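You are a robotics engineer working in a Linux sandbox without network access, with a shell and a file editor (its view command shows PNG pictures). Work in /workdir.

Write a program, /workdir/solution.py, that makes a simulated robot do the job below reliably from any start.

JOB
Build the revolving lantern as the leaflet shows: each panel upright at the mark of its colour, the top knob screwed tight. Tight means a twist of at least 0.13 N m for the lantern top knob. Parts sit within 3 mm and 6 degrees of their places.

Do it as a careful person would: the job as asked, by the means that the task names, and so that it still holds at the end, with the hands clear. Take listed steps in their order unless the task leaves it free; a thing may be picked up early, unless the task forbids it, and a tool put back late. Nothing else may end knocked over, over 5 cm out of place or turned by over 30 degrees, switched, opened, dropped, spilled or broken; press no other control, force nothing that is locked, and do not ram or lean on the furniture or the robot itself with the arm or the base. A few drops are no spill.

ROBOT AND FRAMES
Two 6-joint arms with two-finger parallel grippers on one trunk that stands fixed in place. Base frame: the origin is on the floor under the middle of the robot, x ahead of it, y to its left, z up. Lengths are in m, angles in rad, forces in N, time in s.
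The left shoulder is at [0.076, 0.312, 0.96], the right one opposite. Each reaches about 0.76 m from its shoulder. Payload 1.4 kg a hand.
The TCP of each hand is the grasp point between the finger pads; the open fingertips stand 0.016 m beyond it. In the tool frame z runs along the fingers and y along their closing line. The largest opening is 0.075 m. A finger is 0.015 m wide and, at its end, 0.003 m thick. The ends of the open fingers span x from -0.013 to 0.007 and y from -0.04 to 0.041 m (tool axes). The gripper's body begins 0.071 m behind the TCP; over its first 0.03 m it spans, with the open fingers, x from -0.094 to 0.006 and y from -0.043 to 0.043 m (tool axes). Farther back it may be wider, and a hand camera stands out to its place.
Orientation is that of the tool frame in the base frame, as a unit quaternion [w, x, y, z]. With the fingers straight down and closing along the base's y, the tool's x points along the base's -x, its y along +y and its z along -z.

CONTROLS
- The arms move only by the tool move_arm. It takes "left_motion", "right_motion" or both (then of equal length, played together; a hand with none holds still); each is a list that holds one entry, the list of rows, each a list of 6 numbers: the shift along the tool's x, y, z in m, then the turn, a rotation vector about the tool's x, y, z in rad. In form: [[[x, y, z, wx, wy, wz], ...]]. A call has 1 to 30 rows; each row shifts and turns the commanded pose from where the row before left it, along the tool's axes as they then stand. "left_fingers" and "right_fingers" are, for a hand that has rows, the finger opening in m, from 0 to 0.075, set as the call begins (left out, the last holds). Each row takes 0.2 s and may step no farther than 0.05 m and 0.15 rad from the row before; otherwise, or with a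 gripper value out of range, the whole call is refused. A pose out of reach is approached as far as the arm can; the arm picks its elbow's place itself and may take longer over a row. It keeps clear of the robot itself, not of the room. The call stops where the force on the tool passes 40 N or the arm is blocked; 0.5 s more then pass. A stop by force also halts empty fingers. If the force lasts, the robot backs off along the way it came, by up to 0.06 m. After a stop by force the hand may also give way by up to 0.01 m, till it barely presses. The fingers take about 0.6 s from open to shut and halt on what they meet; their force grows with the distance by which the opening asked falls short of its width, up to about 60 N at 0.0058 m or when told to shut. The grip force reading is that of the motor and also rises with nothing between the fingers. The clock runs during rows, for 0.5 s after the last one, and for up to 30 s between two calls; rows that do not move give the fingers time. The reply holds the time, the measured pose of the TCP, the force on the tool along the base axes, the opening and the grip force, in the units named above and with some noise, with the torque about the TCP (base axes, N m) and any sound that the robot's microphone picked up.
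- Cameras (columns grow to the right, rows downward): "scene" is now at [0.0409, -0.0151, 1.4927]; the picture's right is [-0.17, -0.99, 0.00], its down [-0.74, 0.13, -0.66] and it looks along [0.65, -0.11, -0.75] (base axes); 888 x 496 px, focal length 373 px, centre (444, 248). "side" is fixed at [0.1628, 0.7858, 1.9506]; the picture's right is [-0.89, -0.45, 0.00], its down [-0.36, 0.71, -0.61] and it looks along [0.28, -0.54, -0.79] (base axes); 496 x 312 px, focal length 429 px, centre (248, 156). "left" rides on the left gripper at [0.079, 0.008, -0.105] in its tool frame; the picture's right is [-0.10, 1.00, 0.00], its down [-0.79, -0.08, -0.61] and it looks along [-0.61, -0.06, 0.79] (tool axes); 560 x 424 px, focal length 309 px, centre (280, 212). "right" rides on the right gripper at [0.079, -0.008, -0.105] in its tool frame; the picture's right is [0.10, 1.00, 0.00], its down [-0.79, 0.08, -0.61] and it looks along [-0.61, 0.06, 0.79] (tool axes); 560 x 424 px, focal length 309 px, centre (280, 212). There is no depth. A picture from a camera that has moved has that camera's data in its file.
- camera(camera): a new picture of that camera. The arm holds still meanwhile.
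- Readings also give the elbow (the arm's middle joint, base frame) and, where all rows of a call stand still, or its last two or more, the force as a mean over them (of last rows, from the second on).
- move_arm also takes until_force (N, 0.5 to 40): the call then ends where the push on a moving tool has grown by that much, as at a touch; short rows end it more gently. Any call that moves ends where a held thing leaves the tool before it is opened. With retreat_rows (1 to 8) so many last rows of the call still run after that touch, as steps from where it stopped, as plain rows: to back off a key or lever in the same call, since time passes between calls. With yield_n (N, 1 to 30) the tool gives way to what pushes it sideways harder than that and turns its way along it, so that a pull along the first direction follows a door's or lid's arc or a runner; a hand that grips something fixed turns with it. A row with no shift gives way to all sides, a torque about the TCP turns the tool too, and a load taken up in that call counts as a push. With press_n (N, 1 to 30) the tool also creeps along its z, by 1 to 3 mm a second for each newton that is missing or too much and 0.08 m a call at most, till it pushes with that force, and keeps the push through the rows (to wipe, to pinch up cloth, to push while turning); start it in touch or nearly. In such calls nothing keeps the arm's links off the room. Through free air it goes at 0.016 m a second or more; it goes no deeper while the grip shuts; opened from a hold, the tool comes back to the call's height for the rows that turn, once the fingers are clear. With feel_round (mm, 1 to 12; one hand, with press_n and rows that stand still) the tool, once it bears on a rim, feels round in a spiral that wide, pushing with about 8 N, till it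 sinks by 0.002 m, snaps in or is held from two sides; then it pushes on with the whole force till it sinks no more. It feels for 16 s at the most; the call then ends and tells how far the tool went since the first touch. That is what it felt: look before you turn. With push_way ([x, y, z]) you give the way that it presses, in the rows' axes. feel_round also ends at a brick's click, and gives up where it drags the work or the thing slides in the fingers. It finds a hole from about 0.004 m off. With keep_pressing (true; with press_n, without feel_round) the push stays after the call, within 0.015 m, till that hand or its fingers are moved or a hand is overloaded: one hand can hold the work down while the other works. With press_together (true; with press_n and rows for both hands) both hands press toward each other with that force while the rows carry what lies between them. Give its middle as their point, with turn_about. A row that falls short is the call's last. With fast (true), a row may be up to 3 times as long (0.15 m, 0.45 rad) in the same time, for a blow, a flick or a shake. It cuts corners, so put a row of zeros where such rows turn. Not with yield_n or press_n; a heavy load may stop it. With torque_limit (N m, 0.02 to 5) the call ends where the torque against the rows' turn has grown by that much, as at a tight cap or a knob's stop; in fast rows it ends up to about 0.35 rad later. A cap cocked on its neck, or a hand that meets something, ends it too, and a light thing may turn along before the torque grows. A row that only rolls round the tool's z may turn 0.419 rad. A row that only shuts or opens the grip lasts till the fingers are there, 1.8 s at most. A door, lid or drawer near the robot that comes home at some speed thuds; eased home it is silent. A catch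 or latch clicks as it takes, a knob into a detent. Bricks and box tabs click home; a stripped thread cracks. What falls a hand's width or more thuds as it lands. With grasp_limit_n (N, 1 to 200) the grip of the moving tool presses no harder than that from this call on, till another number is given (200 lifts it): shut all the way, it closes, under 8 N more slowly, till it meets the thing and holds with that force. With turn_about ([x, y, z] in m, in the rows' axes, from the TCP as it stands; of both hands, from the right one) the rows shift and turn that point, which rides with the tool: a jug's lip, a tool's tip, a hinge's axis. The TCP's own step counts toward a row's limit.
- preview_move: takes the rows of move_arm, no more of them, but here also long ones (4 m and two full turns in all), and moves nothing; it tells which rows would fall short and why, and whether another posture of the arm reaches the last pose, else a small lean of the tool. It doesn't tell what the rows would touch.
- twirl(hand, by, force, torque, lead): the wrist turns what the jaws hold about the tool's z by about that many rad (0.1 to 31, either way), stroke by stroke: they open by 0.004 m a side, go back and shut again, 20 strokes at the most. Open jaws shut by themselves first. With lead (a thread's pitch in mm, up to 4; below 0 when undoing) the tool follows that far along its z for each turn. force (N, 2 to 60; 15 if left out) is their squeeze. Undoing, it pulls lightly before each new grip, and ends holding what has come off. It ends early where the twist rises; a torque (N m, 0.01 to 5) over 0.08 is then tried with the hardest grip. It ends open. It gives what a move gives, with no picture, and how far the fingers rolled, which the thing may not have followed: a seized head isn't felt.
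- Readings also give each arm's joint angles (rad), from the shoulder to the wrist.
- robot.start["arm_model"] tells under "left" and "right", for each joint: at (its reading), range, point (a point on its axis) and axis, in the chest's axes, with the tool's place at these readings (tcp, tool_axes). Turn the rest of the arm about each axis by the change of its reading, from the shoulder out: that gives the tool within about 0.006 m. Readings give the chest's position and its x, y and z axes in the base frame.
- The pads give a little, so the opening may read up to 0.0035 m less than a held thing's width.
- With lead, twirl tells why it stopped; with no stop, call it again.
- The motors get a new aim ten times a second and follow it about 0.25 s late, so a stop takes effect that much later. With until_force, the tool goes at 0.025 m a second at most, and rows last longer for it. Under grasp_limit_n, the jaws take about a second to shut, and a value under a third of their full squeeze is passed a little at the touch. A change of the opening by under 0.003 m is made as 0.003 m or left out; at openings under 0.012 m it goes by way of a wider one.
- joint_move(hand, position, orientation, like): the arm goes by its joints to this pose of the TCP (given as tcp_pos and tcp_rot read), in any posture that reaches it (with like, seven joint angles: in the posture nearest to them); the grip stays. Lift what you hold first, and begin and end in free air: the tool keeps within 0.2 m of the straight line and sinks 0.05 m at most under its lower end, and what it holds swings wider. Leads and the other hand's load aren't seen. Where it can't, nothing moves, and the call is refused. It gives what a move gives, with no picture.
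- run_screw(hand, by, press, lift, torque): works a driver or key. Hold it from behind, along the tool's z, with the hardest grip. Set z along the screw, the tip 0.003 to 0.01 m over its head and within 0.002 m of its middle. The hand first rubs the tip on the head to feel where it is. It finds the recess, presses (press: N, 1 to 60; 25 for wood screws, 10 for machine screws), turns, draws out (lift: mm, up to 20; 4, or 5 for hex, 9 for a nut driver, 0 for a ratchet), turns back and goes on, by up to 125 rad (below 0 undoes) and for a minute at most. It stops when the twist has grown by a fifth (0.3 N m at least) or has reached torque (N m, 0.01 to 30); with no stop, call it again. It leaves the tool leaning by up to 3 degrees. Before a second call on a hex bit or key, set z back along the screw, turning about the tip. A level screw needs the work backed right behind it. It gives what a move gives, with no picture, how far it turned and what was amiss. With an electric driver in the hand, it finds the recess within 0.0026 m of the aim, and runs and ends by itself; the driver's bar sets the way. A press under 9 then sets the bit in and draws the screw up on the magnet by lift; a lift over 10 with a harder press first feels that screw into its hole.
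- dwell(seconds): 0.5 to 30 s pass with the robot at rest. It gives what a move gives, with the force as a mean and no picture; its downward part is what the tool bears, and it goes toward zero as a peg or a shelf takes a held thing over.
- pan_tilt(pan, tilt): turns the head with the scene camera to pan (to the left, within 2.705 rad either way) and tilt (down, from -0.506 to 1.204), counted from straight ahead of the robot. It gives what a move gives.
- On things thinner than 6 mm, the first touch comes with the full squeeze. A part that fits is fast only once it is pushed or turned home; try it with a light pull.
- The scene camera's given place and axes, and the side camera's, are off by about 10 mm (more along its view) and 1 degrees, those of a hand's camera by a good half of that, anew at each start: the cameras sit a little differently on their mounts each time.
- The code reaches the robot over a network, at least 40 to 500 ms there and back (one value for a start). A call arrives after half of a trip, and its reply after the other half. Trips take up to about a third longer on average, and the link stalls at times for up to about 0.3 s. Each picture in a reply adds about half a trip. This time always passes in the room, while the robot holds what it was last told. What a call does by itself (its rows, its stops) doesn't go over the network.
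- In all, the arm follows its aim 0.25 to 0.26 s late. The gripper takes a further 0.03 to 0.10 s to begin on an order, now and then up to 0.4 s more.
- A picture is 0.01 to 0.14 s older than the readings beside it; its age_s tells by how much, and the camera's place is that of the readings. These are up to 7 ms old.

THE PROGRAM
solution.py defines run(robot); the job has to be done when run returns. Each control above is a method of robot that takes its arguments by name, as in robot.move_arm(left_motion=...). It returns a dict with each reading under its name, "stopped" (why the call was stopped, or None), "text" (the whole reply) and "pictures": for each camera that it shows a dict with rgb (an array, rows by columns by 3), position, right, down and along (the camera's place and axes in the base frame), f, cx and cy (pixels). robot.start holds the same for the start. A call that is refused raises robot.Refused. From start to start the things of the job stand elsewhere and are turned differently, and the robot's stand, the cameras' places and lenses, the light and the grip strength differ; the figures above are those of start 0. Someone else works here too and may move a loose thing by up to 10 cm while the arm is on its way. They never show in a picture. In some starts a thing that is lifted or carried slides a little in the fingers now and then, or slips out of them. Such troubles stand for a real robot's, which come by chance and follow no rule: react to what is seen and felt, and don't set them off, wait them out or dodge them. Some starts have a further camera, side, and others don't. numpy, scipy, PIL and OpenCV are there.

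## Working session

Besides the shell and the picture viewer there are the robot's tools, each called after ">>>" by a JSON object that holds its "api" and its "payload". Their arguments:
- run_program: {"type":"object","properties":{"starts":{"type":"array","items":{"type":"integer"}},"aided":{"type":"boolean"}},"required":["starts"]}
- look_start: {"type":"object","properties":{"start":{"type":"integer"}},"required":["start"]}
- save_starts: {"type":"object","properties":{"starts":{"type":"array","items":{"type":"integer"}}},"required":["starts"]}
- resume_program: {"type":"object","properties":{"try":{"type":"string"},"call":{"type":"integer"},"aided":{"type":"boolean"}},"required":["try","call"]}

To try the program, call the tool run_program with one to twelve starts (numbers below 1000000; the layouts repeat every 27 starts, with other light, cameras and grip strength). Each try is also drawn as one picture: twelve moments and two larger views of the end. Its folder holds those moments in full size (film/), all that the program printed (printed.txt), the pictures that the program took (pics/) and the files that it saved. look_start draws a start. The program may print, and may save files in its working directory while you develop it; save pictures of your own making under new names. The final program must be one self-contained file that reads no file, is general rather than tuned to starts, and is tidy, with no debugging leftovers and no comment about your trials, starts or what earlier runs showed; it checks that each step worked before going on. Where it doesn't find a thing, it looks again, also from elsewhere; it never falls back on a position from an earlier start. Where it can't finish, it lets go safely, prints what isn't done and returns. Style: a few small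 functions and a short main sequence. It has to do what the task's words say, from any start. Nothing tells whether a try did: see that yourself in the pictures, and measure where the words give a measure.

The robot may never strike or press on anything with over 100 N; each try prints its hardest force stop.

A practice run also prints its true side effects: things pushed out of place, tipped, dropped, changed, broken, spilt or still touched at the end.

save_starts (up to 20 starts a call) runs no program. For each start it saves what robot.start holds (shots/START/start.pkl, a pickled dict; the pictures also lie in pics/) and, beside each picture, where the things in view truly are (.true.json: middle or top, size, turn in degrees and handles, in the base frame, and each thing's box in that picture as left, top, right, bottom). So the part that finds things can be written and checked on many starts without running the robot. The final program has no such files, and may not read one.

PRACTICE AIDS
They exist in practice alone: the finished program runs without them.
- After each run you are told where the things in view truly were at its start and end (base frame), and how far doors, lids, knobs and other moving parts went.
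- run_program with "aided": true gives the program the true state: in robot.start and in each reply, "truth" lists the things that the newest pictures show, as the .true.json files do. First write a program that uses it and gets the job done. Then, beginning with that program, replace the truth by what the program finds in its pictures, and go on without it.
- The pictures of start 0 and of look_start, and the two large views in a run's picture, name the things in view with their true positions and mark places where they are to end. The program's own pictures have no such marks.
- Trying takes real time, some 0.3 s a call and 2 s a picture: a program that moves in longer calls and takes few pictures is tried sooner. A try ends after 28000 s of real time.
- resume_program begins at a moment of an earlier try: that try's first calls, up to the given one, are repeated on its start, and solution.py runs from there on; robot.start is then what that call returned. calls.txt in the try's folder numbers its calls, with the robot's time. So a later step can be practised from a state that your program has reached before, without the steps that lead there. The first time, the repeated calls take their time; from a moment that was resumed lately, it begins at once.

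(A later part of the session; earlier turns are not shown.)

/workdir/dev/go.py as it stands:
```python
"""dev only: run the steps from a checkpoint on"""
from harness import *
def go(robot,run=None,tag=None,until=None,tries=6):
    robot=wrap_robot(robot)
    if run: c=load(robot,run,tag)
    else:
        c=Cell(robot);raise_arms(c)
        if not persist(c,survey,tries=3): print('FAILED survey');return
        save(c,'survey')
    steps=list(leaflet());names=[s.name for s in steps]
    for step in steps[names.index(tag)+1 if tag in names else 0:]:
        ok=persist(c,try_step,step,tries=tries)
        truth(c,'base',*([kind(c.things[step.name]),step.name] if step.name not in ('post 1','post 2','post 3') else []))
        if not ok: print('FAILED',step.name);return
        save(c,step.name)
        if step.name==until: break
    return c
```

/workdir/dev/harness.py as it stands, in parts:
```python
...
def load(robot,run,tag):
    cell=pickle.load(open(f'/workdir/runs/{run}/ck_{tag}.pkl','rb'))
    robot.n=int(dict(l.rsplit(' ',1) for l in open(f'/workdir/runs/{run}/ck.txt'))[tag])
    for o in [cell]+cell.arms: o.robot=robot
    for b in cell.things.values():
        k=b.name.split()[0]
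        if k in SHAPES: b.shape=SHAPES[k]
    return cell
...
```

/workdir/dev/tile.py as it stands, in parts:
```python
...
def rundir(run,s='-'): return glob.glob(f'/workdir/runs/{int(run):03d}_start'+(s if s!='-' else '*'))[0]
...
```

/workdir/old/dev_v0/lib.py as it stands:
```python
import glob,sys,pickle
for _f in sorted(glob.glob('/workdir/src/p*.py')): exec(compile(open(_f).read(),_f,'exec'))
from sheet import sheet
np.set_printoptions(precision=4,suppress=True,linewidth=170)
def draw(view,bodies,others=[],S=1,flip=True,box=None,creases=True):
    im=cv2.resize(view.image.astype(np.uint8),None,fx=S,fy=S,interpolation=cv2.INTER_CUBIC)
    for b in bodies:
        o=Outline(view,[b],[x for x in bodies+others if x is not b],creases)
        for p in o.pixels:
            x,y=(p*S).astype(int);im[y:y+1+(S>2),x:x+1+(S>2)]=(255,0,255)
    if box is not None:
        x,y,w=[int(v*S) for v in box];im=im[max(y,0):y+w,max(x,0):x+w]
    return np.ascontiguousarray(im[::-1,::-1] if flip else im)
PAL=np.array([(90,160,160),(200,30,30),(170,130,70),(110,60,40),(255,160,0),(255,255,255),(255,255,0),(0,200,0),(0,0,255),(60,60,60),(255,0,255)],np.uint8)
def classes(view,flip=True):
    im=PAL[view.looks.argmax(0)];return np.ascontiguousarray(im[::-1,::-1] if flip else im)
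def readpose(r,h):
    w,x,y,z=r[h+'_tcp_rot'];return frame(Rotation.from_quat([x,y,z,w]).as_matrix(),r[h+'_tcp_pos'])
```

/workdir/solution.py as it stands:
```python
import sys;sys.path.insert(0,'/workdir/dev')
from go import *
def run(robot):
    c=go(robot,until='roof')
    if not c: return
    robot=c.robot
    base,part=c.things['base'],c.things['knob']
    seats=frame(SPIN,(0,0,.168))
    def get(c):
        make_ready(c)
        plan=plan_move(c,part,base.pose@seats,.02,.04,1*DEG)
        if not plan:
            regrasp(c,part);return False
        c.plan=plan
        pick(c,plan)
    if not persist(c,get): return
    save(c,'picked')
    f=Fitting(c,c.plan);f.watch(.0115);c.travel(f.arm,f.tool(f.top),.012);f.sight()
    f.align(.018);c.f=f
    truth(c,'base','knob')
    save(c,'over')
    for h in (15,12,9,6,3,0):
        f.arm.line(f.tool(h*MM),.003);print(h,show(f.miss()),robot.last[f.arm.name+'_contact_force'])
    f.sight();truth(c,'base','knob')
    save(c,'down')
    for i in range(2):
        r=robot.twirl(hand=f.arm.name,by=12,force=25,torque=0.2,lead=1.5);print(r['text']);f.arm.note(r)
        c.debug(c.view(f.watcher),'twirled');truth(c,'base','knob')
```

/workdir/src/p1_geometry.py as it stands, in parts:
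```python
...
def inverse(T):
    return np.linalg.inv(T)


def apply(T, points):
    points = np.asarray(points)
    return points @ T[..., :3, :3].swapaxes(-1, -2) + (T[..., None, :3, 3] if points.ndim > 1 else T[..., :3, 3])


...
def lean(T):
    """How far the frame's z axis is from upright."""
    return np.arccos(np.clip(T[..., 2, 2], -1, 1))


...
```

```bash
cd /workdir; grep -vE "^  sight|^  poke|^ \[|^ inspect|^(left|right|chest|head|time)" runs/027_start31/printed.txt | cut -c1-170 | head -150
```

```text
calibration 2.7 [array([-0.9,  0.1,  0.1,  1. ,  1.5,  3.8]), array([-0.6,  0.9, -0.6,  3. , -0.8,  2.3])] [0.5254 0.1331 0.74  ] -65.3786189231227
== survey: call 48, 127 s, cpu 26
regrasp knob left 50 20 lean 20 [0.45 0.31] False
 reach knob left tilt 50 change [ 1.9 -0.3 -1.6  4.5  0.1  3.8] 0.71
shift base by base [  70.7 -225.3    0.     0.     0.   -29.6] 0.01
 reach base left tilt 25 change [-0.9 -0.5  0.6  0.  -0.1  0.1] 0.92
 reach light right tilt 5 change [-3.9  0.9 -2.2  0.  -0.3  1.5] 0.84
  down [-0.6 -0.2  0.9 -0.1  0.2 -0.2]
  TRUE base [0.363, -0.019, 0.83] -95.0 0 [  0. 180.]
  TRUE light [  0. -27.] 244.0 0 [18. 49.]
== light: call 108, 239 s, cpu 41
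 reach drum right tilt 30 change [ 0.   0.3  0.1 -1.1  0.1 -2.7] 0.87
  down [ 0.2  1.2 -0.9  0.3  0.3  0.1]
  TRUE base [0.363, -0.019, 0.83] -95.0 0 [  0. 180.]
  TRUE drum [0. 0.] 217.0 0 [ 62. 130.]
== drum: call 159, 315 s, cpu 47
 reach post 1 left tilt 25 change [-2.1 -1.1  1.  -0.3  0.1  0.3] 0.94
  down [-1.3  0.3  0.3  0.3  0.2  0.1]
  TRUE base [0.363, -0.019, 0.83] -95.0 0 [  0. 180.]
== post 1: call 188, 365 s, cpu 52
 reach post 2 left tilt 15 change [ 0.4 -0.2  0.6  0.3  0.1 -0.1] 0.96
  down [-0.2 -0.3 -1.  -0.2 -0.   0. ]
  TRUE base [0.363, -0.019, 0.83] -95.0 0 [  0. 180.]
== post 2: call 219, 419 s, cpu 58
 reach post 3 left tilt 5 change [-1.8  2.2 -1.5 -0.5 -1.7 -0.9] 0.77
  down [-0.1  0.7 -0.   0.1 -0.1 -0. ]
  TRUE base [0.363, -0.019, 0.83] -95.0 0 [  0. 180.]
== post 3: call 249, 467 s, cpu 65
 reach post 4 left tilt 15 change [-1.3  0.5  1.2 -1.2  0.1  0.2] 0.97
  down [-0.3 -0.4  0.1 -0.  -0.2  0.2]
  TRUE base [0.363, -0.019, 0.83] -95.0 0 [  0. 180.]
  TRUE post [ 57. -56.] 181.0 0 [ 10. 158.]
  TRUE post [-55. -56.] 1.0 0 [ 10. 158.]
  TRUE post [-56.  55.] 88.0 0 [ 10. 158.]
  TRUE post [56. 56.] 90.0 0 [ 10. 158.]
== post 4: call 281, 524 s, cpu 74
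 reach green right tilt 40 change [-0.5  2.3  2.3 -3.3 -1.   2.3] 0.82
  down [ 0.6  0.3 -0.2 -0.5  0.1 -0.3]
  TRUE base [0.363, -0.019, 0.83] -95.0 0 [  0. 180.]
  TRUE green [-1. 56.] 0.0 0 [ 24. 143.]
== green: call 335, 602 s, cpu 81
 reach yellow right tilt 30 change [ 0.2 -2.  -1.  -2.2  0.1  0.9] 0.85
  down [-0.5  0.7  0.4  0.1 -0.2  0.2]
  TRUE base [0.363, -0.019, 0.83] -95.0 0 [  0. 180.]
  TRUE yellow [55.  1.] 270.0 0 [ 24. 143.]
== yellow: call 387, 678 s, cpu 89
 reach blue right tilt 40 change [ 0.5  0.5  0.5 -0.1 -0.1  0. ] 0.9
  down [-0.7  1.9  1.9  0.8 -0.1  0.2]
  TRUE base [0.363, -0.019, 0.83] -95.0 0 [  0. 180.]
  TRUE blue [-56.   0.] 270.0 0 [ 24. 143.]
== blue: call 437, 758 s, cpu 102
 reach red right tilt 25 change [ 1.2  0.7 -0.4  0.2 -0.1 -0.3] 0.99
Trying again: the red does not go in.
Trying again: the red does not go in.
  wiggled -3 [ 1.1  1.3  6.5 -0.2 -0.7  0.1]
  wiggled -1 [ 1.1  1.3  6.2  0.1 -0.5 -0. ]
  down [ 1.1  1.3  6.2  0.1 -0.5 -0. ]
Trying again: the red sticks.
Trying again: the red does not go in.
Trying again: the red does not go in.
  down [ 0.4  1.   0.2  0.1  0.  -0.2]
  TRUE base [0.363, -0.019, 0.83] -95.0 0 [  0. 180.]
  TRUE red [ -0. -56.] 0.0 0 [ 24. 143.]
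== red: call 1017, 1666 s, cpu 274
 reach roof left tilt 20 change [-1.3  0.3  0.3  0.1 -0.4 -0. ] 0.92
  down [ 0.6 -0.4  1.4 -0.3 -0.2 -0. ]
  TRUE base [0.363, -0.019, 0.83] -95.0 0 [  0. 180.]
  TRUE roof [0. 0.] 0.0 0 [144. 168.]
== roof: call 1055, 1725 s, cpu 282
 reach knob left tilt 0 change [-0. -0.  0. -0. -0. -0.] 0.34
Trying again: the knob is not where it was.
 reach knob left tilt 0 change [-0. -0.  0. -0. -0.  0.] 0.35
Trying again: the knob is not where it was.
 reach knob left tilt 0 change [ 0.  0.  0. -0.  0.  0.] 0.34
Trying again: the knob is not where it was.
 reach knob left tilt 0 change [ 0. -0.  0. -0.  0.  0.] 0.42
Trying again: the knob is not where it was.
 reach knob left tilt 0 change [-0. -0.  0. -0.  0. -0.] 0.38
Trying again: the knob is not where it was.
 reach knob left tilt 0 change [ 0.7  0.3 -1.1  0.1 -0.1 -0.6] 0.52
== picked: call 1095, 1806 s, cpu 290
  TRUE base [0.363, -0.019, 0.83] -95.0 0 [  0. 180.]
  TRUE knob [0. 0.] -18.0 2 [186. 220.]
== over: call 1107, 1828 s, cpu 297
15 [ 0.8  0.2 15.  -0.  -0.1  0.1] [1.4, -2.1, 0.9]
12 [ 0.5  0.3 12.1 -0.  -0.1  0.1] [-1.0, -0.2, -0.6]
9 [ 0.5  0.3  9.8 -0.  -0.1  0.1] [0.1, -0.2, 0.1]
6 [ 0.2  0.9  6.6  0.   0.  -0.1] [0.3, -1.7, 0.8]
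3 [ 0.9  0.5  5.6 -0.  -0.1  0.1] [0.9, -3.0, 3.1]
0 [ 0.9  0.8  5.6  0.3  0.4 -0.1] [2.2, -3.1, 4.1]
  TRUE base [0.363, -0.019, 0.83] -95.0 0 [  0. 180.]
  TRUE knob [0. 0.] -17.0 0 [174. 207.]
== down: call 1115, 1836 s, cpu 301
fingers rolled: 0.035
strokes: 2
stopped: the arm has no room for the strokes
  TRUE base [0.363, -0.019, 0.83] -95.0 0 [  0. 180.]
  TRUE knob [0. 0.] -17.0 0 [174. 207.]
fingers rolled: 0.035
strokes: 2
stopped: the arm has no room for the strokes
  TRUE base [0.363, -0.02, 0.83] -95.0 0 [  0. 180.]
  TRUE knob [0. 0.] -17.0 0 [174. 207.]
```

```bash
cd /workdir; sed -n '/reach red/,/== red/p' runs/027_start31/printed.txt | cut -c1-190 | sed -e 's/  */ /g' | awk 'NR<=24 || NR>150' | head -80; grep -nE "red|knob|twirl" runs/027_start31/views.txt | awk -F: 'NR<8 || NR%30==0 || /knob|twirl/ {printf "%s; ", $2}'; ls -la --time-style=full-iso runs/027_start31/ck_survey.pkl runs/027_start31/ck_down.pkl
```

```text
 reach red right tilt 25 change [ 1.2 0.7 -0.4 0.2 -0.1 -0.3] 0.99
 sight 0.89 0.7 slid [-1. -0.2 -0.5 -3.2 -2.9 1.9] base [-2.2 6.2 1.1] miss [ -6.3 0.2 152.3 -2.7 2.9 0.2] [0.0, 0.0, 0.0, 0.0]
 sight 0.91 0.69 slid [ 0.7 0.2 -0.2 -0.1 0. -0.4] base [0.2 0.4 0.4] miss [ 1. 1.5 141.3 0.4 0.2 -0.6] [0.0, 0.0, 0.0, 0.0]
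 poke 134 [ 0.1 -0.1 139.1] 6 [ 4.3 -1.3 130.9 -0.3 -0.6 0.2]
 poke 134 [ -0.5 0.8 138.1] 3.5 [ 1.4 -1.2 131.5 -0.2 -0.3 -0. ]
 sight 0.91 0.63 slid [ 0.8 0.2 1.1 -0.1 2.3 -0.4] base [-1.2 -0.5 0.2] miss [ 4.3 -1.4 143.7 0.1 -2.2 -0.2] [0.0, 0.0, 0.0, 0.0]
 sight 0.88 0.72 slid [ 1.9 -0.6 -0.8 -0.3 3.7 0. ] base [-0.6 -0.3 0.1] miss [ 8.4 -1.8 142.7 0.2 -3.6 -0.2] [0.0, 0.0, 0.0, 0.0]
 sight 0.87 0.7 slid [-0. 0. 0.1 0. -0.1 -0. ] base [ 0.5 0.8 -0.5] miss [ 0.3 0.3 142.9 0. -0.2 0.1] [0.0, 0.0, 0.0, 0.0]
 poke 134 [ -0.1 0.1 138.3] 3.5 [ 2.1 -2.4 133.1 -0.3 -0.1 -0. ]
 poke 134 [ 0.3 0.1 139.3] 8.5 [ 4.4 -3.1 133.9 -0.8 -1.1 0. ]
 sight 0.86 0.71 slid [-0.2 0. 0.2 0. -0.1 0.1] base [-0. 0.1 0.4] miss [ -1.2 -0.4 140.7 -0.1 0.2 0.2] [0.0, 0.0, 0.0, 0.0]
 poke 134 [ -0.8 0.4 139.2] 3.5 [ 1.2 -1.3 133.1 -0.3 -0.4 -0.2]
 poke 134 [ 0.3 -0.2 138.5] 3.5 [ 2.6 -1.5 133.2 -0.2 -0.3 -0.1]
 sight 0.87 0.72 slid [ 0.3 -0.1 -0.4 -0. -0. 0. ] base [ 0.4 0.4 -0. ] miss [ 0.1 -0.2 141.4 -0. -0.1 -0.2] [0.0, 0.0, 0.0, 0.0]
 poke 134 [ 0. 0.7 139.6] 8.5 [ 2.7 -1.4 133.2 -0.6 -0.9 0.1]
 poke 134 [ 0.3 -0.4 138.4] 3.5 [ 1.8 -2.6 132.8 -0.2 -0.5 0. ]
 sight 0.87 0.7 slid [-0.5 0.1 0.7 0. -0.2 0. ] base [-0.6 -1. -0.1] miss [ -1.3 -1.2 143. -0. 0. 0.2] [0.0, 0.0, 0.0, 0.0]
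 poke 134 [ -0.1 1.4 136.6] 6 [ 4. -1.2 133.7 -0.5 -0.6 0. ]
 poke 134 [ -0.9 0.1 137.8] 6 [ 1.5 -1.5 133.9 -0.6 -0.8 -0.1]
 sight 0.86 0.68 slid [-0.3 0.1 -0.1 0.1 -1.3 -0. ] base [ 0.7 0.7 -0. ] miss [ -2.7 0.5 140.8 -0.2 1.1 -0.1] [0.0, 0.0, 0.0, 0.0]
 sight 0.92 0.65 slid [-1.1 0.1 -0. 0.1 -1.9 0. ] base [-0.3 0.1 0.1] miss [ -5.2 -0.3 139.7 -0.2 2.2 -0.1] [0.0, 0.0, 0.0, 0.0]
 sight 0.9 0.65 slid [-0.2 0.1 0. 0. -0.6 -0.1] base [-1. -1.3 -0.2] miss [ -1.6 -1.6 141. -0.3 0.7 0. ] [0.0, 0.0, 0.0, 0.0]
 sight 0.9 0.65 slid [-0.9 0.1 -0.2 0.1 -1.8 0. ] base [0.9 0.5 0.2] miss [ -4.3 -0. 139.4 -0.1 2. 0.2] [0.0, 0.0, 0.0, 0.0]
 poke 134 [ 0.5 -0.8 137.3] 6 [ 3.6 -1.7 131.4 -0.3 -0.5 0.3]
16 inspect knob call 46; 18 reach knob call 52; 19 inspect knob call 65; 129 reach red call 442; 131 sight red call 453; 132 sight red call 453; 133 sight red call 457; 158 sight red call 566; 192 sight red call 728; 224 sight red call 852; 256 sight red call 982; 277 reach knob call 1060; 278 inspect knob call 1062; 280 reach knob call 1066; 281 inspect knob call 1068; 283 reach knob call 1072; 284 inspect knob call 1074; 286 reach knob call 1078; 287 inspect knob call 1080; 289 reach knob call 1084; 290 inspect knob call 1086; 292 reach knob call 1090; 294 sight knob call 1100; 295 sight knob call 1100; 296 sight knob call 1104; 297 sight knob call 1104; 298 sight knob call 1107; 299 sight knob call 1107; 300 sight knob call 1115; 301 sight knob call 1115; 302 twirled call 1117; 303 twirled call 1119; -rw-r--r-- 1 agent agent 2198854 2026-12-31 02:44:00.391534181 +0000 runs/027_start31/ck_down.pkl
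-rw-r--r-- 1 agent agent 2196268 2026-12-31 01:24:41.581634342 +0000 runs/027_start31/ck_survey.pkl
```

```bash
cd /workdir; ls -ltr --time-style=full-iso runs/027_start31/ck_*.pkl | awk '{print $7,$9,$10}'; cat runs/027_start31/ck.txt | tr '\n' ';'; echo; ls -ltr --time-style=full-iso runs/024_start30/ck_*.pkl | awk '{print $7,$9,$10}'; python3 dev/tile.py 27 - 131,132,133,134 red,300,0
```

```text
01:24:41.581634342 runs/027_start31/ck_survey.pkl 
01:28:27.237642589 runs/027_start31/ck_light.pkl 
01:31:10.389648552 runs/027_start31/ck_drum.pkl 
01:33:01.153652601 runs/027_start31/ck_post 1.pkl
01:35:01.173656987 runs/027_start31/ck_post 2.pkl
01:36:49.522940099 runs/027_start31/ck_post 3.pkl
01:39:06.609665958 runs/027_start31/ck_post 4.pkl
01:42:53.617674255 runs/027_start31/ck_green.pkl 
01:46:25.293681991 runs/027_start31/ck_yellow.pkl 
01:50:19.706420249 runs/027_start31/ck_blue.pkl 
02:37:27.862049747 runs/027_start31/ck_red.pkl 
02:40:08.317799790 runs/027_start31/ck_roof.pkl 
02:42:24.881804782 runs/027_start31/ck_picked.pkl 
02:43:31.324112783 runs/027_start31/ck_over.pkl 
02:44:00.391534181 runs/027_start31/ck_down.pkl 
survey 48;light 108;drum 159;post 1 188;post 2 219;post 3 249;post 4 281;green 335;yellow 387;blue 437;red 1017;roof 1055;picked 1095;over 1107;down 1115;
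23:15:47.085351652 runs/024_start30/ck_survey.pkl 
23:21:55.642950942 runs/024_start30/ck_light.pkl 
23:25:34.489373121 runs/024_start30/ck_drum.pkl 
23:27:48.869378033 runs/024_start30/ck_post 1.pkl
23:33:13.845389911 runs/024_start30/ck_post 2.pkl
23:35:16.083678332 runs/024_start30/ck_post 3.pkl
23:37:21.046213174 runs/024_start30/ck_post 4.pkl
23:41:35.877408259 runs/024_start30/ck_green.pkl 
23:45:47.898802093 runs/024_start30/ck_yellow.pkl 
```

View /tmp/a.jpg

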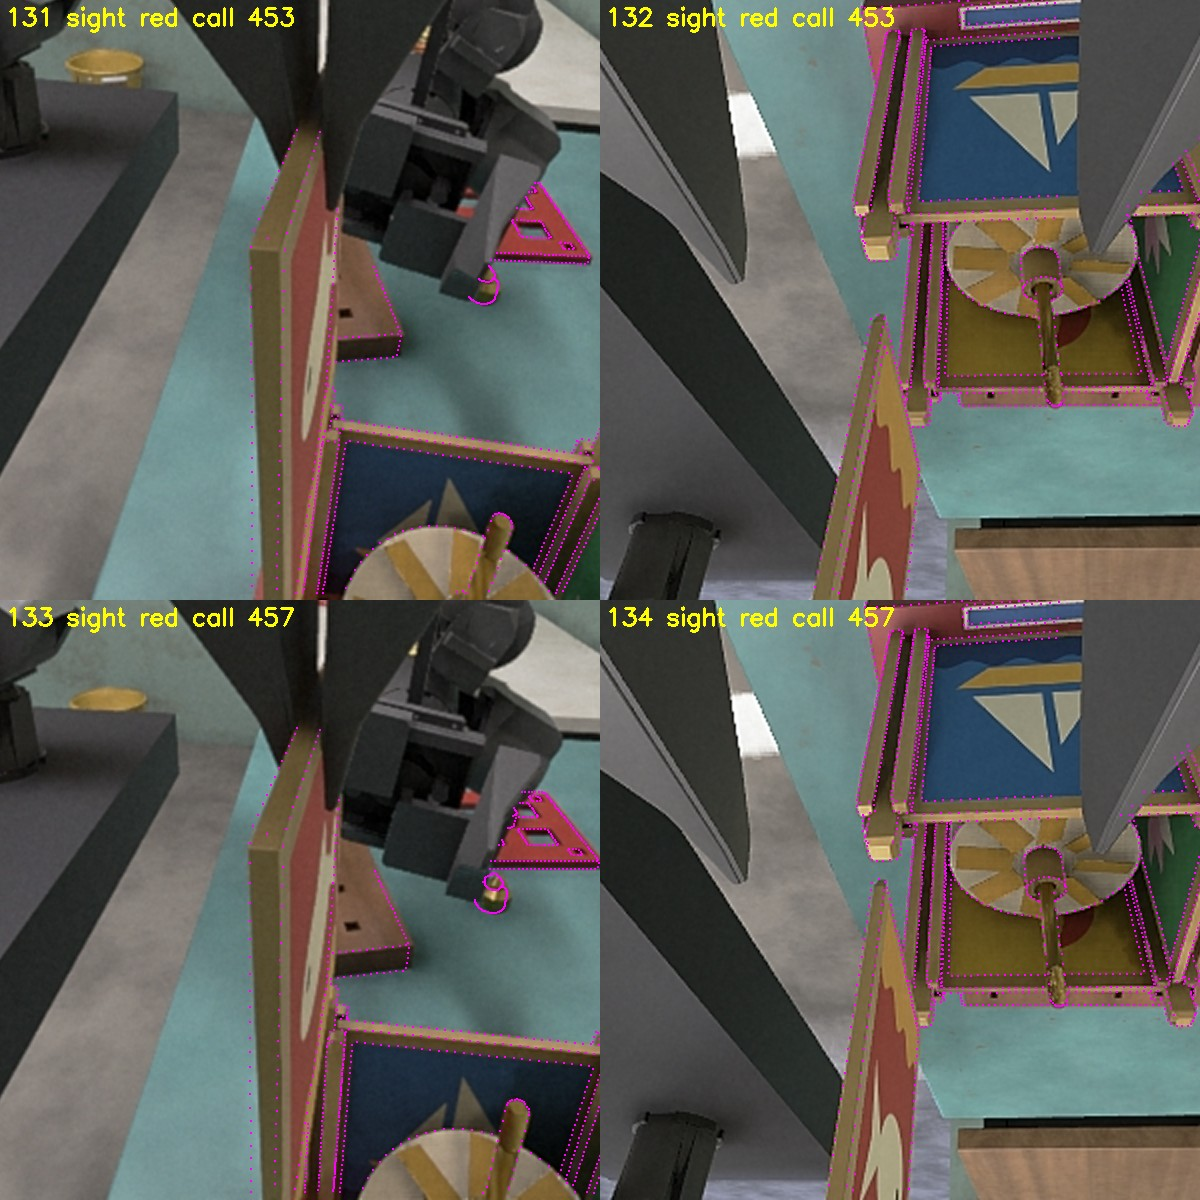

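```bash
cd /workdir; for d in runs/*; do echo $d $(stat -c '%y' $d/solution.py | cut -c12-19) $(ls -tr --time-style=full-iso -l $d/pics 2>/dev/null | sed -n 2p | awk '{print substr($7,1,8)}') $(stat -c '%y' $d/calls.txt | cut -c12-19) $(tail -1 $d/calls.txt); done; python3 dev/tile.py 27 - 277,278,292,298 knob,120,10
```

```text
runs/003_start0 13:53:41 00:00:00 00:00:00 55 49.6 s dwell
runs/004_start0 13:59:07 00:00:00 00:00:00 71 104.0 s camera
runs/005_start1 14:08:08 00:00:00 00:00:00 103 143.9 s move_arm
runs/005_start8 14:08:07 00:00:00 00:00:00 103 132.6 s move_arm
runs/006_start0 14:25:55 00:00:00 00:00:00 145 149.2 s move_arm
runs/006_start2 14:25:53 00:00:00 00:00:00 145 162.3 s move_arm
runs/006_start3 14:25:53 00:00:00 00:00:00 145 147.3 s move_arm
runs/007_start1 14:45:05 00:00:00 00:00:00 4 8.5 s camera
runs/007_start12 14:45:05 00:00:00 00:00:00 4 6.1 s camera
runs/007_start13 14:45:06 00:00:00 00:00:00 4 9.9 s camera
runs/007_start15 14:43:53 00:00:00 00:00:00 4 9.7 s camera
runs/007_start2 14:44:30 00:00:00 00:00:00 4 9.2 s camera
runs/007_start20 14:45:05 00:00:00 00:00:00 4 6.4 s camera
runs/007_start21 14:43:55 00:00:00 00:00:00 4 9.7 s camera
runs/007_start23 14:44:30 00:00:00 00:00:00 4 6.5 s camera
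runs/007_start24 14:43:55 00:00:00 00:00:00 4 9.3 s camera
runs/007_start4 14:44:31 00:00:00 00:00:00 4 8.9 s camera
runs/007_start5 14:44:32 00:00:00 00:00:00 4 6.6 s camera
runs/007_start7 14:43:53 00:00:00 00:00:00 4 8.4 s camera
runs/008_start0 14:51:23 00:00:00 00:00:00 28 77.8 s move_arm
runs/008_start18 14:51:20 00:00:00 00:00:00 27 78.0 s move_arm
runs/009_start0 17:40:29 00:00:00 00:00:00 29 85.1 s move_arm
runs/009_start1 17:40:29 00:00:00 00:00:00 28 81.2 s move_arm
runs/010_start0 18:16:01 00:00:00 00:00:00 30 93.1 s camera
runs/011_start0 18:32:56 00:00:00 00:00:00 26 34.6 s camera
runs/012_start27 18:35:38 00:00:00 00:00:00 83 183.3 s camera
runs/013_start27 18:44:11 00:00:00 00:00:00 131 177.9 s dwell
runs/014_start27 18:50:24 00:00:00 00:00:00 121 175.1 s move_arm
runs/015_start27 21:31:58 00:00:00 00:00:00 171 283.5 s move_arm
runs/016_start27 21:50:34 00:00:00 00:00:00 176 364.6 s move_arm
runs/017_start27 22:03:21 00:00:00 00:00:00 137 304.6 s camera
runs/018_start27 22:12:14 00:00:00 00:00:00 246 439.8 s camera
runs/019_start27 22:25:35 00:00:00 00:00:00 103 224.2 s camera
runs/020_start27 22:27:59 00:00:00 00:00:00 119 226.1 s camera
runs/021_start27 22:40:23 00:00:00 00:00:00 250 454.3 s camera
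runs/022_start27 22:50:26 00:00:00 00:00:00 250 454.3 s camera
runs/023_start27 22:53:07 00:00:00 00:00:00 335 589.0 s camera
runs/024_start30 23:10:54 00:00:00 00:00:00 519 955.4 s camera
runs/025_start30 23:52:36 00:00:00 00:00:00 664 1206.5 s camera
runs/026_start30 00:53:52 00:00:00 00:00:00 674 1224.4 s camera
runs/027_start31 01:21:15 00:00:00 00:00:00 1119 1873.0 s camera
```

View /tmp/a.jpg

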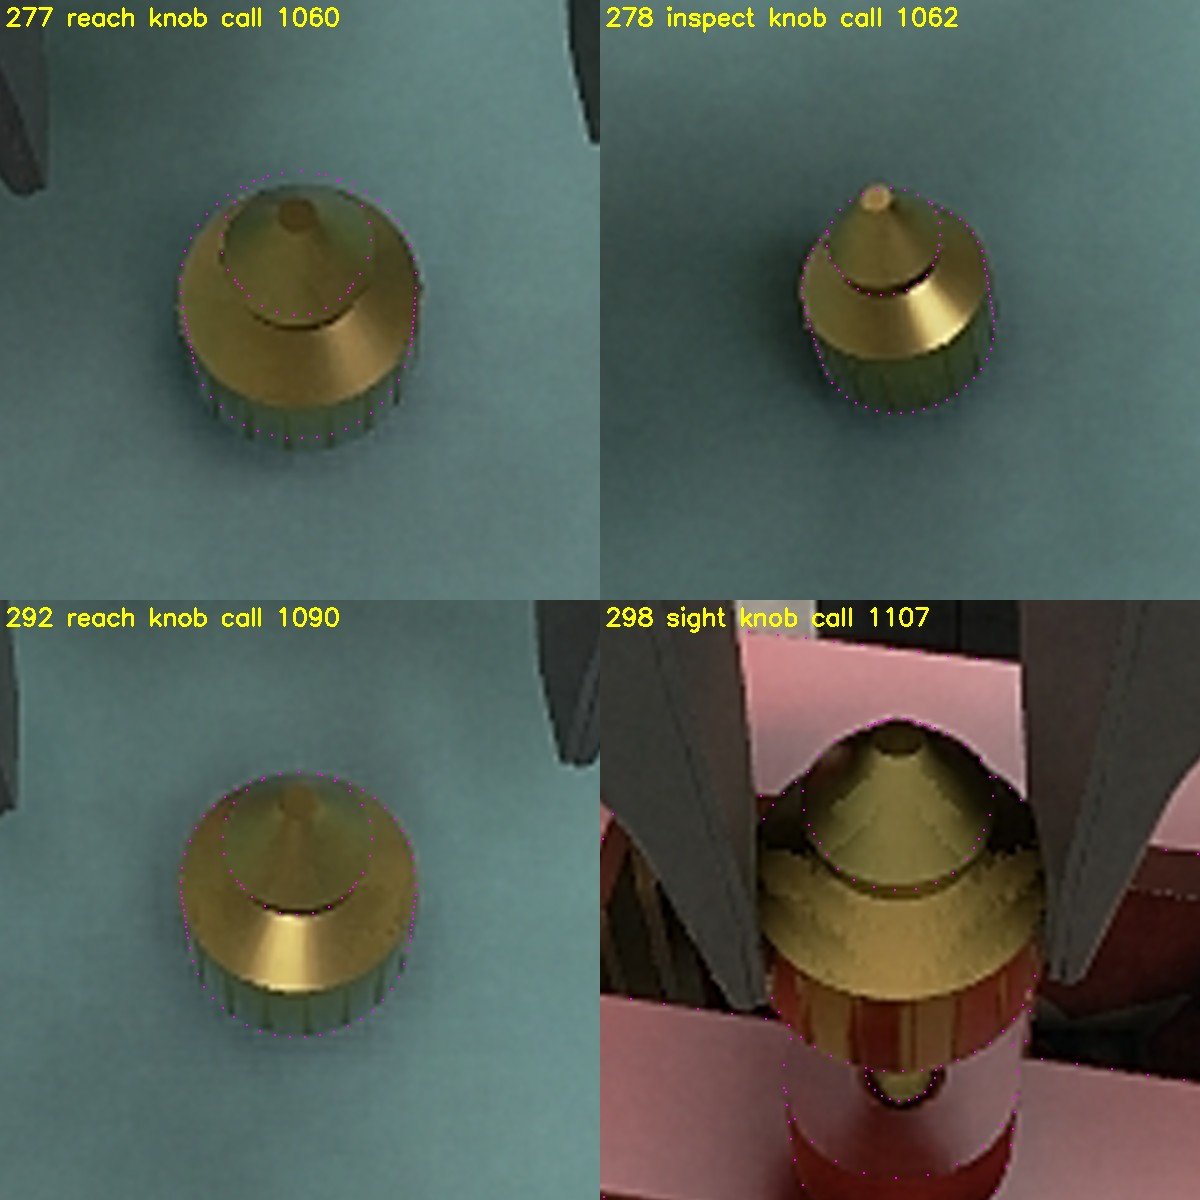

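```bash
cd /workdir; cat > /tmp/t15.py <<'E'
import sys;sys.path.insert(0,'/workdir/dev')
from tile import *
d=rundir(27);L=[l.split() for l in open(d+'/views.txt')]
S=[int(l[0]) for l in L if l[1]=='sight' and l[2]=='red'][::2]
for n in S[::2]:
    k=pickle.load(open(f'{d}/v/{n:03d}.pkl','rb'));k2=pickle.load(open(f'{d}/v/{n+1:03d}.pkl','rb'))
    B={b[0]:b[1] for b in k['bodies']};T=k['truth'];tb=[t for t in T if t['name']=='lantern base'];tr=[t for t in T if t['name']=='carp panel']
    if not(tb and tr): continue
    R=rz(-95*DEG);f=lambda t:((np.array(t['centre'])-tb[0]['centre'])@R*1e3).round()
    est=apply(inverse(B['base'])@B['red'],SHAPES['red'].middle)*1e3
    posts=[(f(t)[:2].tolist(),t['tilt']) for t in T if t['name']=='grooved post' and f(t)[1]<0]
    w=apply(inverse(B['base']),k2['pose'][:3,3])*1e3
    print(n,k['label'].split()[-1],'true',f(tr[0])+[0,0,90],tr[0]['yaw']+95,tr[0]['tilt'],'est',est.round(1),'baselean',round(lean(B['base'])/DEG,1),posts,'watcher',w.round())
E
python3 /tmp/t15.py; grep -n -B12 -A3 "wiggled -3" runs/027_start31/printed.txt | cut -c1-150 | sed -e 's/  */ /g'
```

```text
131 453 true [  0. -58. 236.] 0.0 4 est [  3.3 -58.9 235.2] baselean 0.4 [([56.0, -56.0], 0), ([-55.0, -56.0], 0)] watcher [-204.  -19.  290.]
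135 473 true [ -2. -54. 226.] 0.0 3 est [ -2.  -54.6 226.7] baselean 0.2 [([56.0, -56.0], 0), ([-55.0, -56.0], 0)] watcher [-203.  -19.  291.]
139 479 true [  5. -56. 225.] 0.0 3 est [ -0.1 -56.2 225.9] baselean 0.3 [([56.0, -56.0], 0), ([-55.0, -56.0], 0)] watcher [-203.  -20.  291.]
143 504 true [  5. -56. 224.] 0.0 3 est [ -0.  -55.8 224.4] baselean 0.3 [([56.0, -56.0], 0), ([-55.0, -56.0], 0)] watcher [-203.  -19.  291.]
147 537 true [  5. -57. 223.] 0.0 3 est [  1.5 -56.7 223.8] baselean 0.3 [([56.0, -56.0], 0), ([-55.0, -56.0], 0)] watcher [-202.  -19.  291.]
151 543 true [  1. -54. 223.] 0.0 1 est [  0.9 -54.7 224. ] baselean 0.3 [([56.0, -56.0], 0), ([-55.0, -56.0], 0)] watcher [-202.  -19.  291.]
157 566 true [  1. -61. 237.] 0.0 2 est [ -5.2 -61.9 237.3] baselean 0.3 [([56.0, -56.0], 0), ([-55.0, -56.0], 0)] watcher [-213.  -61.  274.]
161 574 true [  9. -54. 225.] 1.0 4 est [  0.4 -55.9 223.9] baselean 0.2 [([56.0, -56.0], 0), ([-55.0, -56.0], 0)] watcher [-213.  -61.  274.]
165 606 true [  7. -56. 226.] 1.0 4 est [ -1.1 -57.1 224.7] baselean 0.3 [([56.0, -56.0], 0), ([-55.0, -56.0], 0)] watcher [-213.  -61.  274.]
169 641 true [  8. -55. 225.] 1.0 4 est [ -0.1 -55.9 224. ] baselean 0.3 [([56.0, -56.0], 0), ([-55.0, -56.0], 0)] watcher [-213.  -61.  273.]
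175 680 true [  8. -62. 242.] 1.0 5 est [  9.4 -62.3 242.4] baselean 0.1 [([56.0, -56.0], 0), ([-55.0, -56.0], 0)] watcher [-214. -167.  286.]
179 687 true [  0. -56. 226.] 0.0 0 est [ -2.9 -57.7 225.5] baselean 0.3 [([56.0, -56.0], 0), ([-55.0, -56.0], 0)] watcher [-213. -166.  286.]
183 697 true [  3. -55. 208.] -1.0 1 est [ -0.3 -56.  207.5] baselean 0.4 [([58.0, -56.0], 1), ([-55.0, -56.0], 0)] watcher [-212. -166.  286.]
189 724 true [  6. -62. 241.] -1.0 2 est [  0.6 -61.  242.2] baselean 0.1 [([57.0, -55.0], 0), ([-55.0, -56.0], 0)] watcher [-205.  -41.  284.]
193 731 true [  6. -55. 220.] 0.0 6 est [  0.9 -55.1 224.5] baselean 0.1 [([57.0, -55.0], 0), ([-55.0, -56.0], 0)] watcher [-205.  -41.  283.]
197 759 true [  5. -56. 218.] 1.0 7 est [  3.1 -56.3 226.7] baselean 0.3 [([57.0, -56.0], 0), ([-55.0, -56.0], 0)] watcher [-205.  -40.  283.]
201 765 true [  0. -56. 214.] 1.0 7 est [  0.3 -56.4 225.4] baselean 0.4 [([57.0, -56.0], 0), ([-55.0, -56.0], 0)] watcher [-205.  -40.  282.]
205 789 true [ -2. -57. 212.] 0.0 8 est [ -2.  -57.5 221.8] baselean 0.5 [([57.0, -55.0], 0), ([-55.0, -56.0], 0)] watcher [-205.  -40.  282.]
209 806 true [  0. -55. 215.] 0.0 7 est [  0.3 -55.3 225.8] baselean 0.5 [([57.0, -55.0], 0), ([-55.0, -56.0], 0)] watcher [-205.  -40.  282.]
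213 823 true [  3. -56. 217.] 0.0 7 est [ -1.4 -56.7 222.1] baselean 0.3 [([57.0, -55.0], 0), ([-55.0, -56.0], 0)] watcher [-205.  -40.  282.]
219 846 true [  1. -59. 219.] 0.0 5 est [ -2.2 -59.9 222.7] baselean 0.2 [([57.0, -56.0], 0), ([-55.0, -56.0], 0)] watcher [-248. -124.  288.]
223 852 true [  6. -55. 225.] 0.0 3 est [  2.  -56.1 227.5] baselean 0.2 [([57.0, -56.0], 0), ([-55.0, -56.0], 0)] watcher [-248. -124.  288.]
227 874 true [  5. -55. 227.] 0.0 3 est [  1.8 -55.4 229.2] baselean 0.2 [([57.0, -55.0], 0), ([-55.0, -56.0], 0)] watcher [-248. -124.  288.]
231 881 true [  5. -56. 224.] 0.0 3 est [  1.6 -56.4 227. ] baselean 0.2 [([57.0, -55.0], 0), ([-55.0, -56.0], 0)] watcher [-248. -124.  288.]
235 896 true [  4. -56. 221.] 0.0 5 est [ -2.7 -57.1 220.6] baselean 0.2 [([56.0, -55.0], 0), ([-55.0, -56.0], 0)] watcher [-248. -124.  288.]
239 917 true [  5. -55. 223.] 0.0 4 est [  2.1 -55.3 226. ] baselean 0.3 [([56.0, -55.0], 0), ([-55.0, -56.0], 0)] watcher [-247. -124.  288.]
243 942 true [  3. -56. 222.] 0.0 4 est [ -3.1 -57.8 220.5] baselean 0.2 [([56.0, -55.0], 0), ([-55.0, -56.0], 0)] watcher [-247. -124.  288.]
249 970 true [ 11. -67. 243.] 0.0 4 est [  9.7 -68.4 243.8] baselean 0.2 [([56.0, -56.0], 0), ([-55.0, -56.0], 0)] watcher [-131. -251.  219.]
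253 978 true [  2. -54. 222.] 0.0 1 est [  1.6 -54.8 222.4] baselean 0.1 [([56.0, -56.0], 0), ([-55.0, -56.0], 0)] watcher [-131. -252.  219.]
257 991 true [  2. -55. 208.] -1.0 1 est [  2.1 -54.6 208.3] baselean 0.2 [([57.0, -56.0], 1), ([-55.0, -56.0], 0)] watcher [-131. -251.  218.]
261 1005 true [  0. -56. 179.] -1.0 0 est [ -0.3 -56.  178.9] baselean 0.2 [([57.0, -56.0], 0), ([-55.0, -56.0], 0)] watcher [-131. -252.  219.]
169- poke 134 [ 1. -0.6 138.7] 8.5 [ 2.3 -2. 131.4 -0.2 -0.5 -0.2]
170- poke 134 [ 0.2 1. 138.9] 8.5 [ 2.5 -0.7 131.4 -0.5 -0.5 -0.1]
171-Trying again: the red does not go in.
172- [base 0.73/338 4] [stand 0.93/70 2] [rack 0.90/73 3] [roof 0.97/122 0] [knob 0.89/10 1]
173- sight 0.86 0.76 slid [-4.8 0.6 2.4 -0.6 -4.1 1.2] base [-3.9 2.3 1.3] miss [-14.2 4.8 159.6 -1.4 4.7 0.5] [0.0, 0.0, 0.0, 0.0]
174- sight 0.83 0.8 slid [ 0. 0. 0.2 0.1 0.1 -0. ] base [0.8 1.8 0.4] miss [ 1.6 3.1 144. 0.1 -0.2 -0.1] [0.0, 0.0, 0.0, 0.0]
175- sight 0.83 0.76 slid [ 2.3 -1. -2.5 0.7 1. 0.2] base [-1.2 -1. -1.2] miss [ 3.9 2.4 142.5 0.7 -1. 0.4] [0.0, 0.0, 0.0, 0.0]
176- sight 0.82 0.8 slid [ 0.5 -0.1 -0.6 0. 0.1 -0. ] base [-1.4 -0.1 -0.2] miss [ -0.1 -0.9 143.6 -0.1 -0.1 -0.2] [0.0, 0.0, 0.0, 0.0]
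177- poke 134 [ -0.5 0.3 138.1] 3.5 [ -0.4 0.9 128.9 0.1 0.3 0. ]
178- sight 0.84 0.78 slid [-0.4 0.1 0.6 0. 0.1 0. ] base [0.8 0.1 0.7] miss [ 0.1 0.1 124.5 0.1 0.2 -0. ] [0.0, 0.0, 0.0, 0.0]
179- poke 120 [ 0.1 0.1 123.1] 6 [ -0.8 0.1 112.7 0. 0.1 -0.1]
180- sight 0.86 0.81 slid [-0.3 0.1 0.5 0. 0.2 0. ] base [1. 0.6 0.4] miss [-0.4 0.4 92. 0. -0.1 -0. ] [0.0, 0.0, 0.0, 0.0]
181: wiggled -3 [ 1.1 1.3 6.5 -0.2 -0.7 0.1]
182- wiggled -1 [ 1.1 1.3 6.2 0.1 -0.5 -0. ]
183- down [ 1.1 1.3 6.2 0.1 -0.5 -0. ]
184-Trying again: the red sticks.
```

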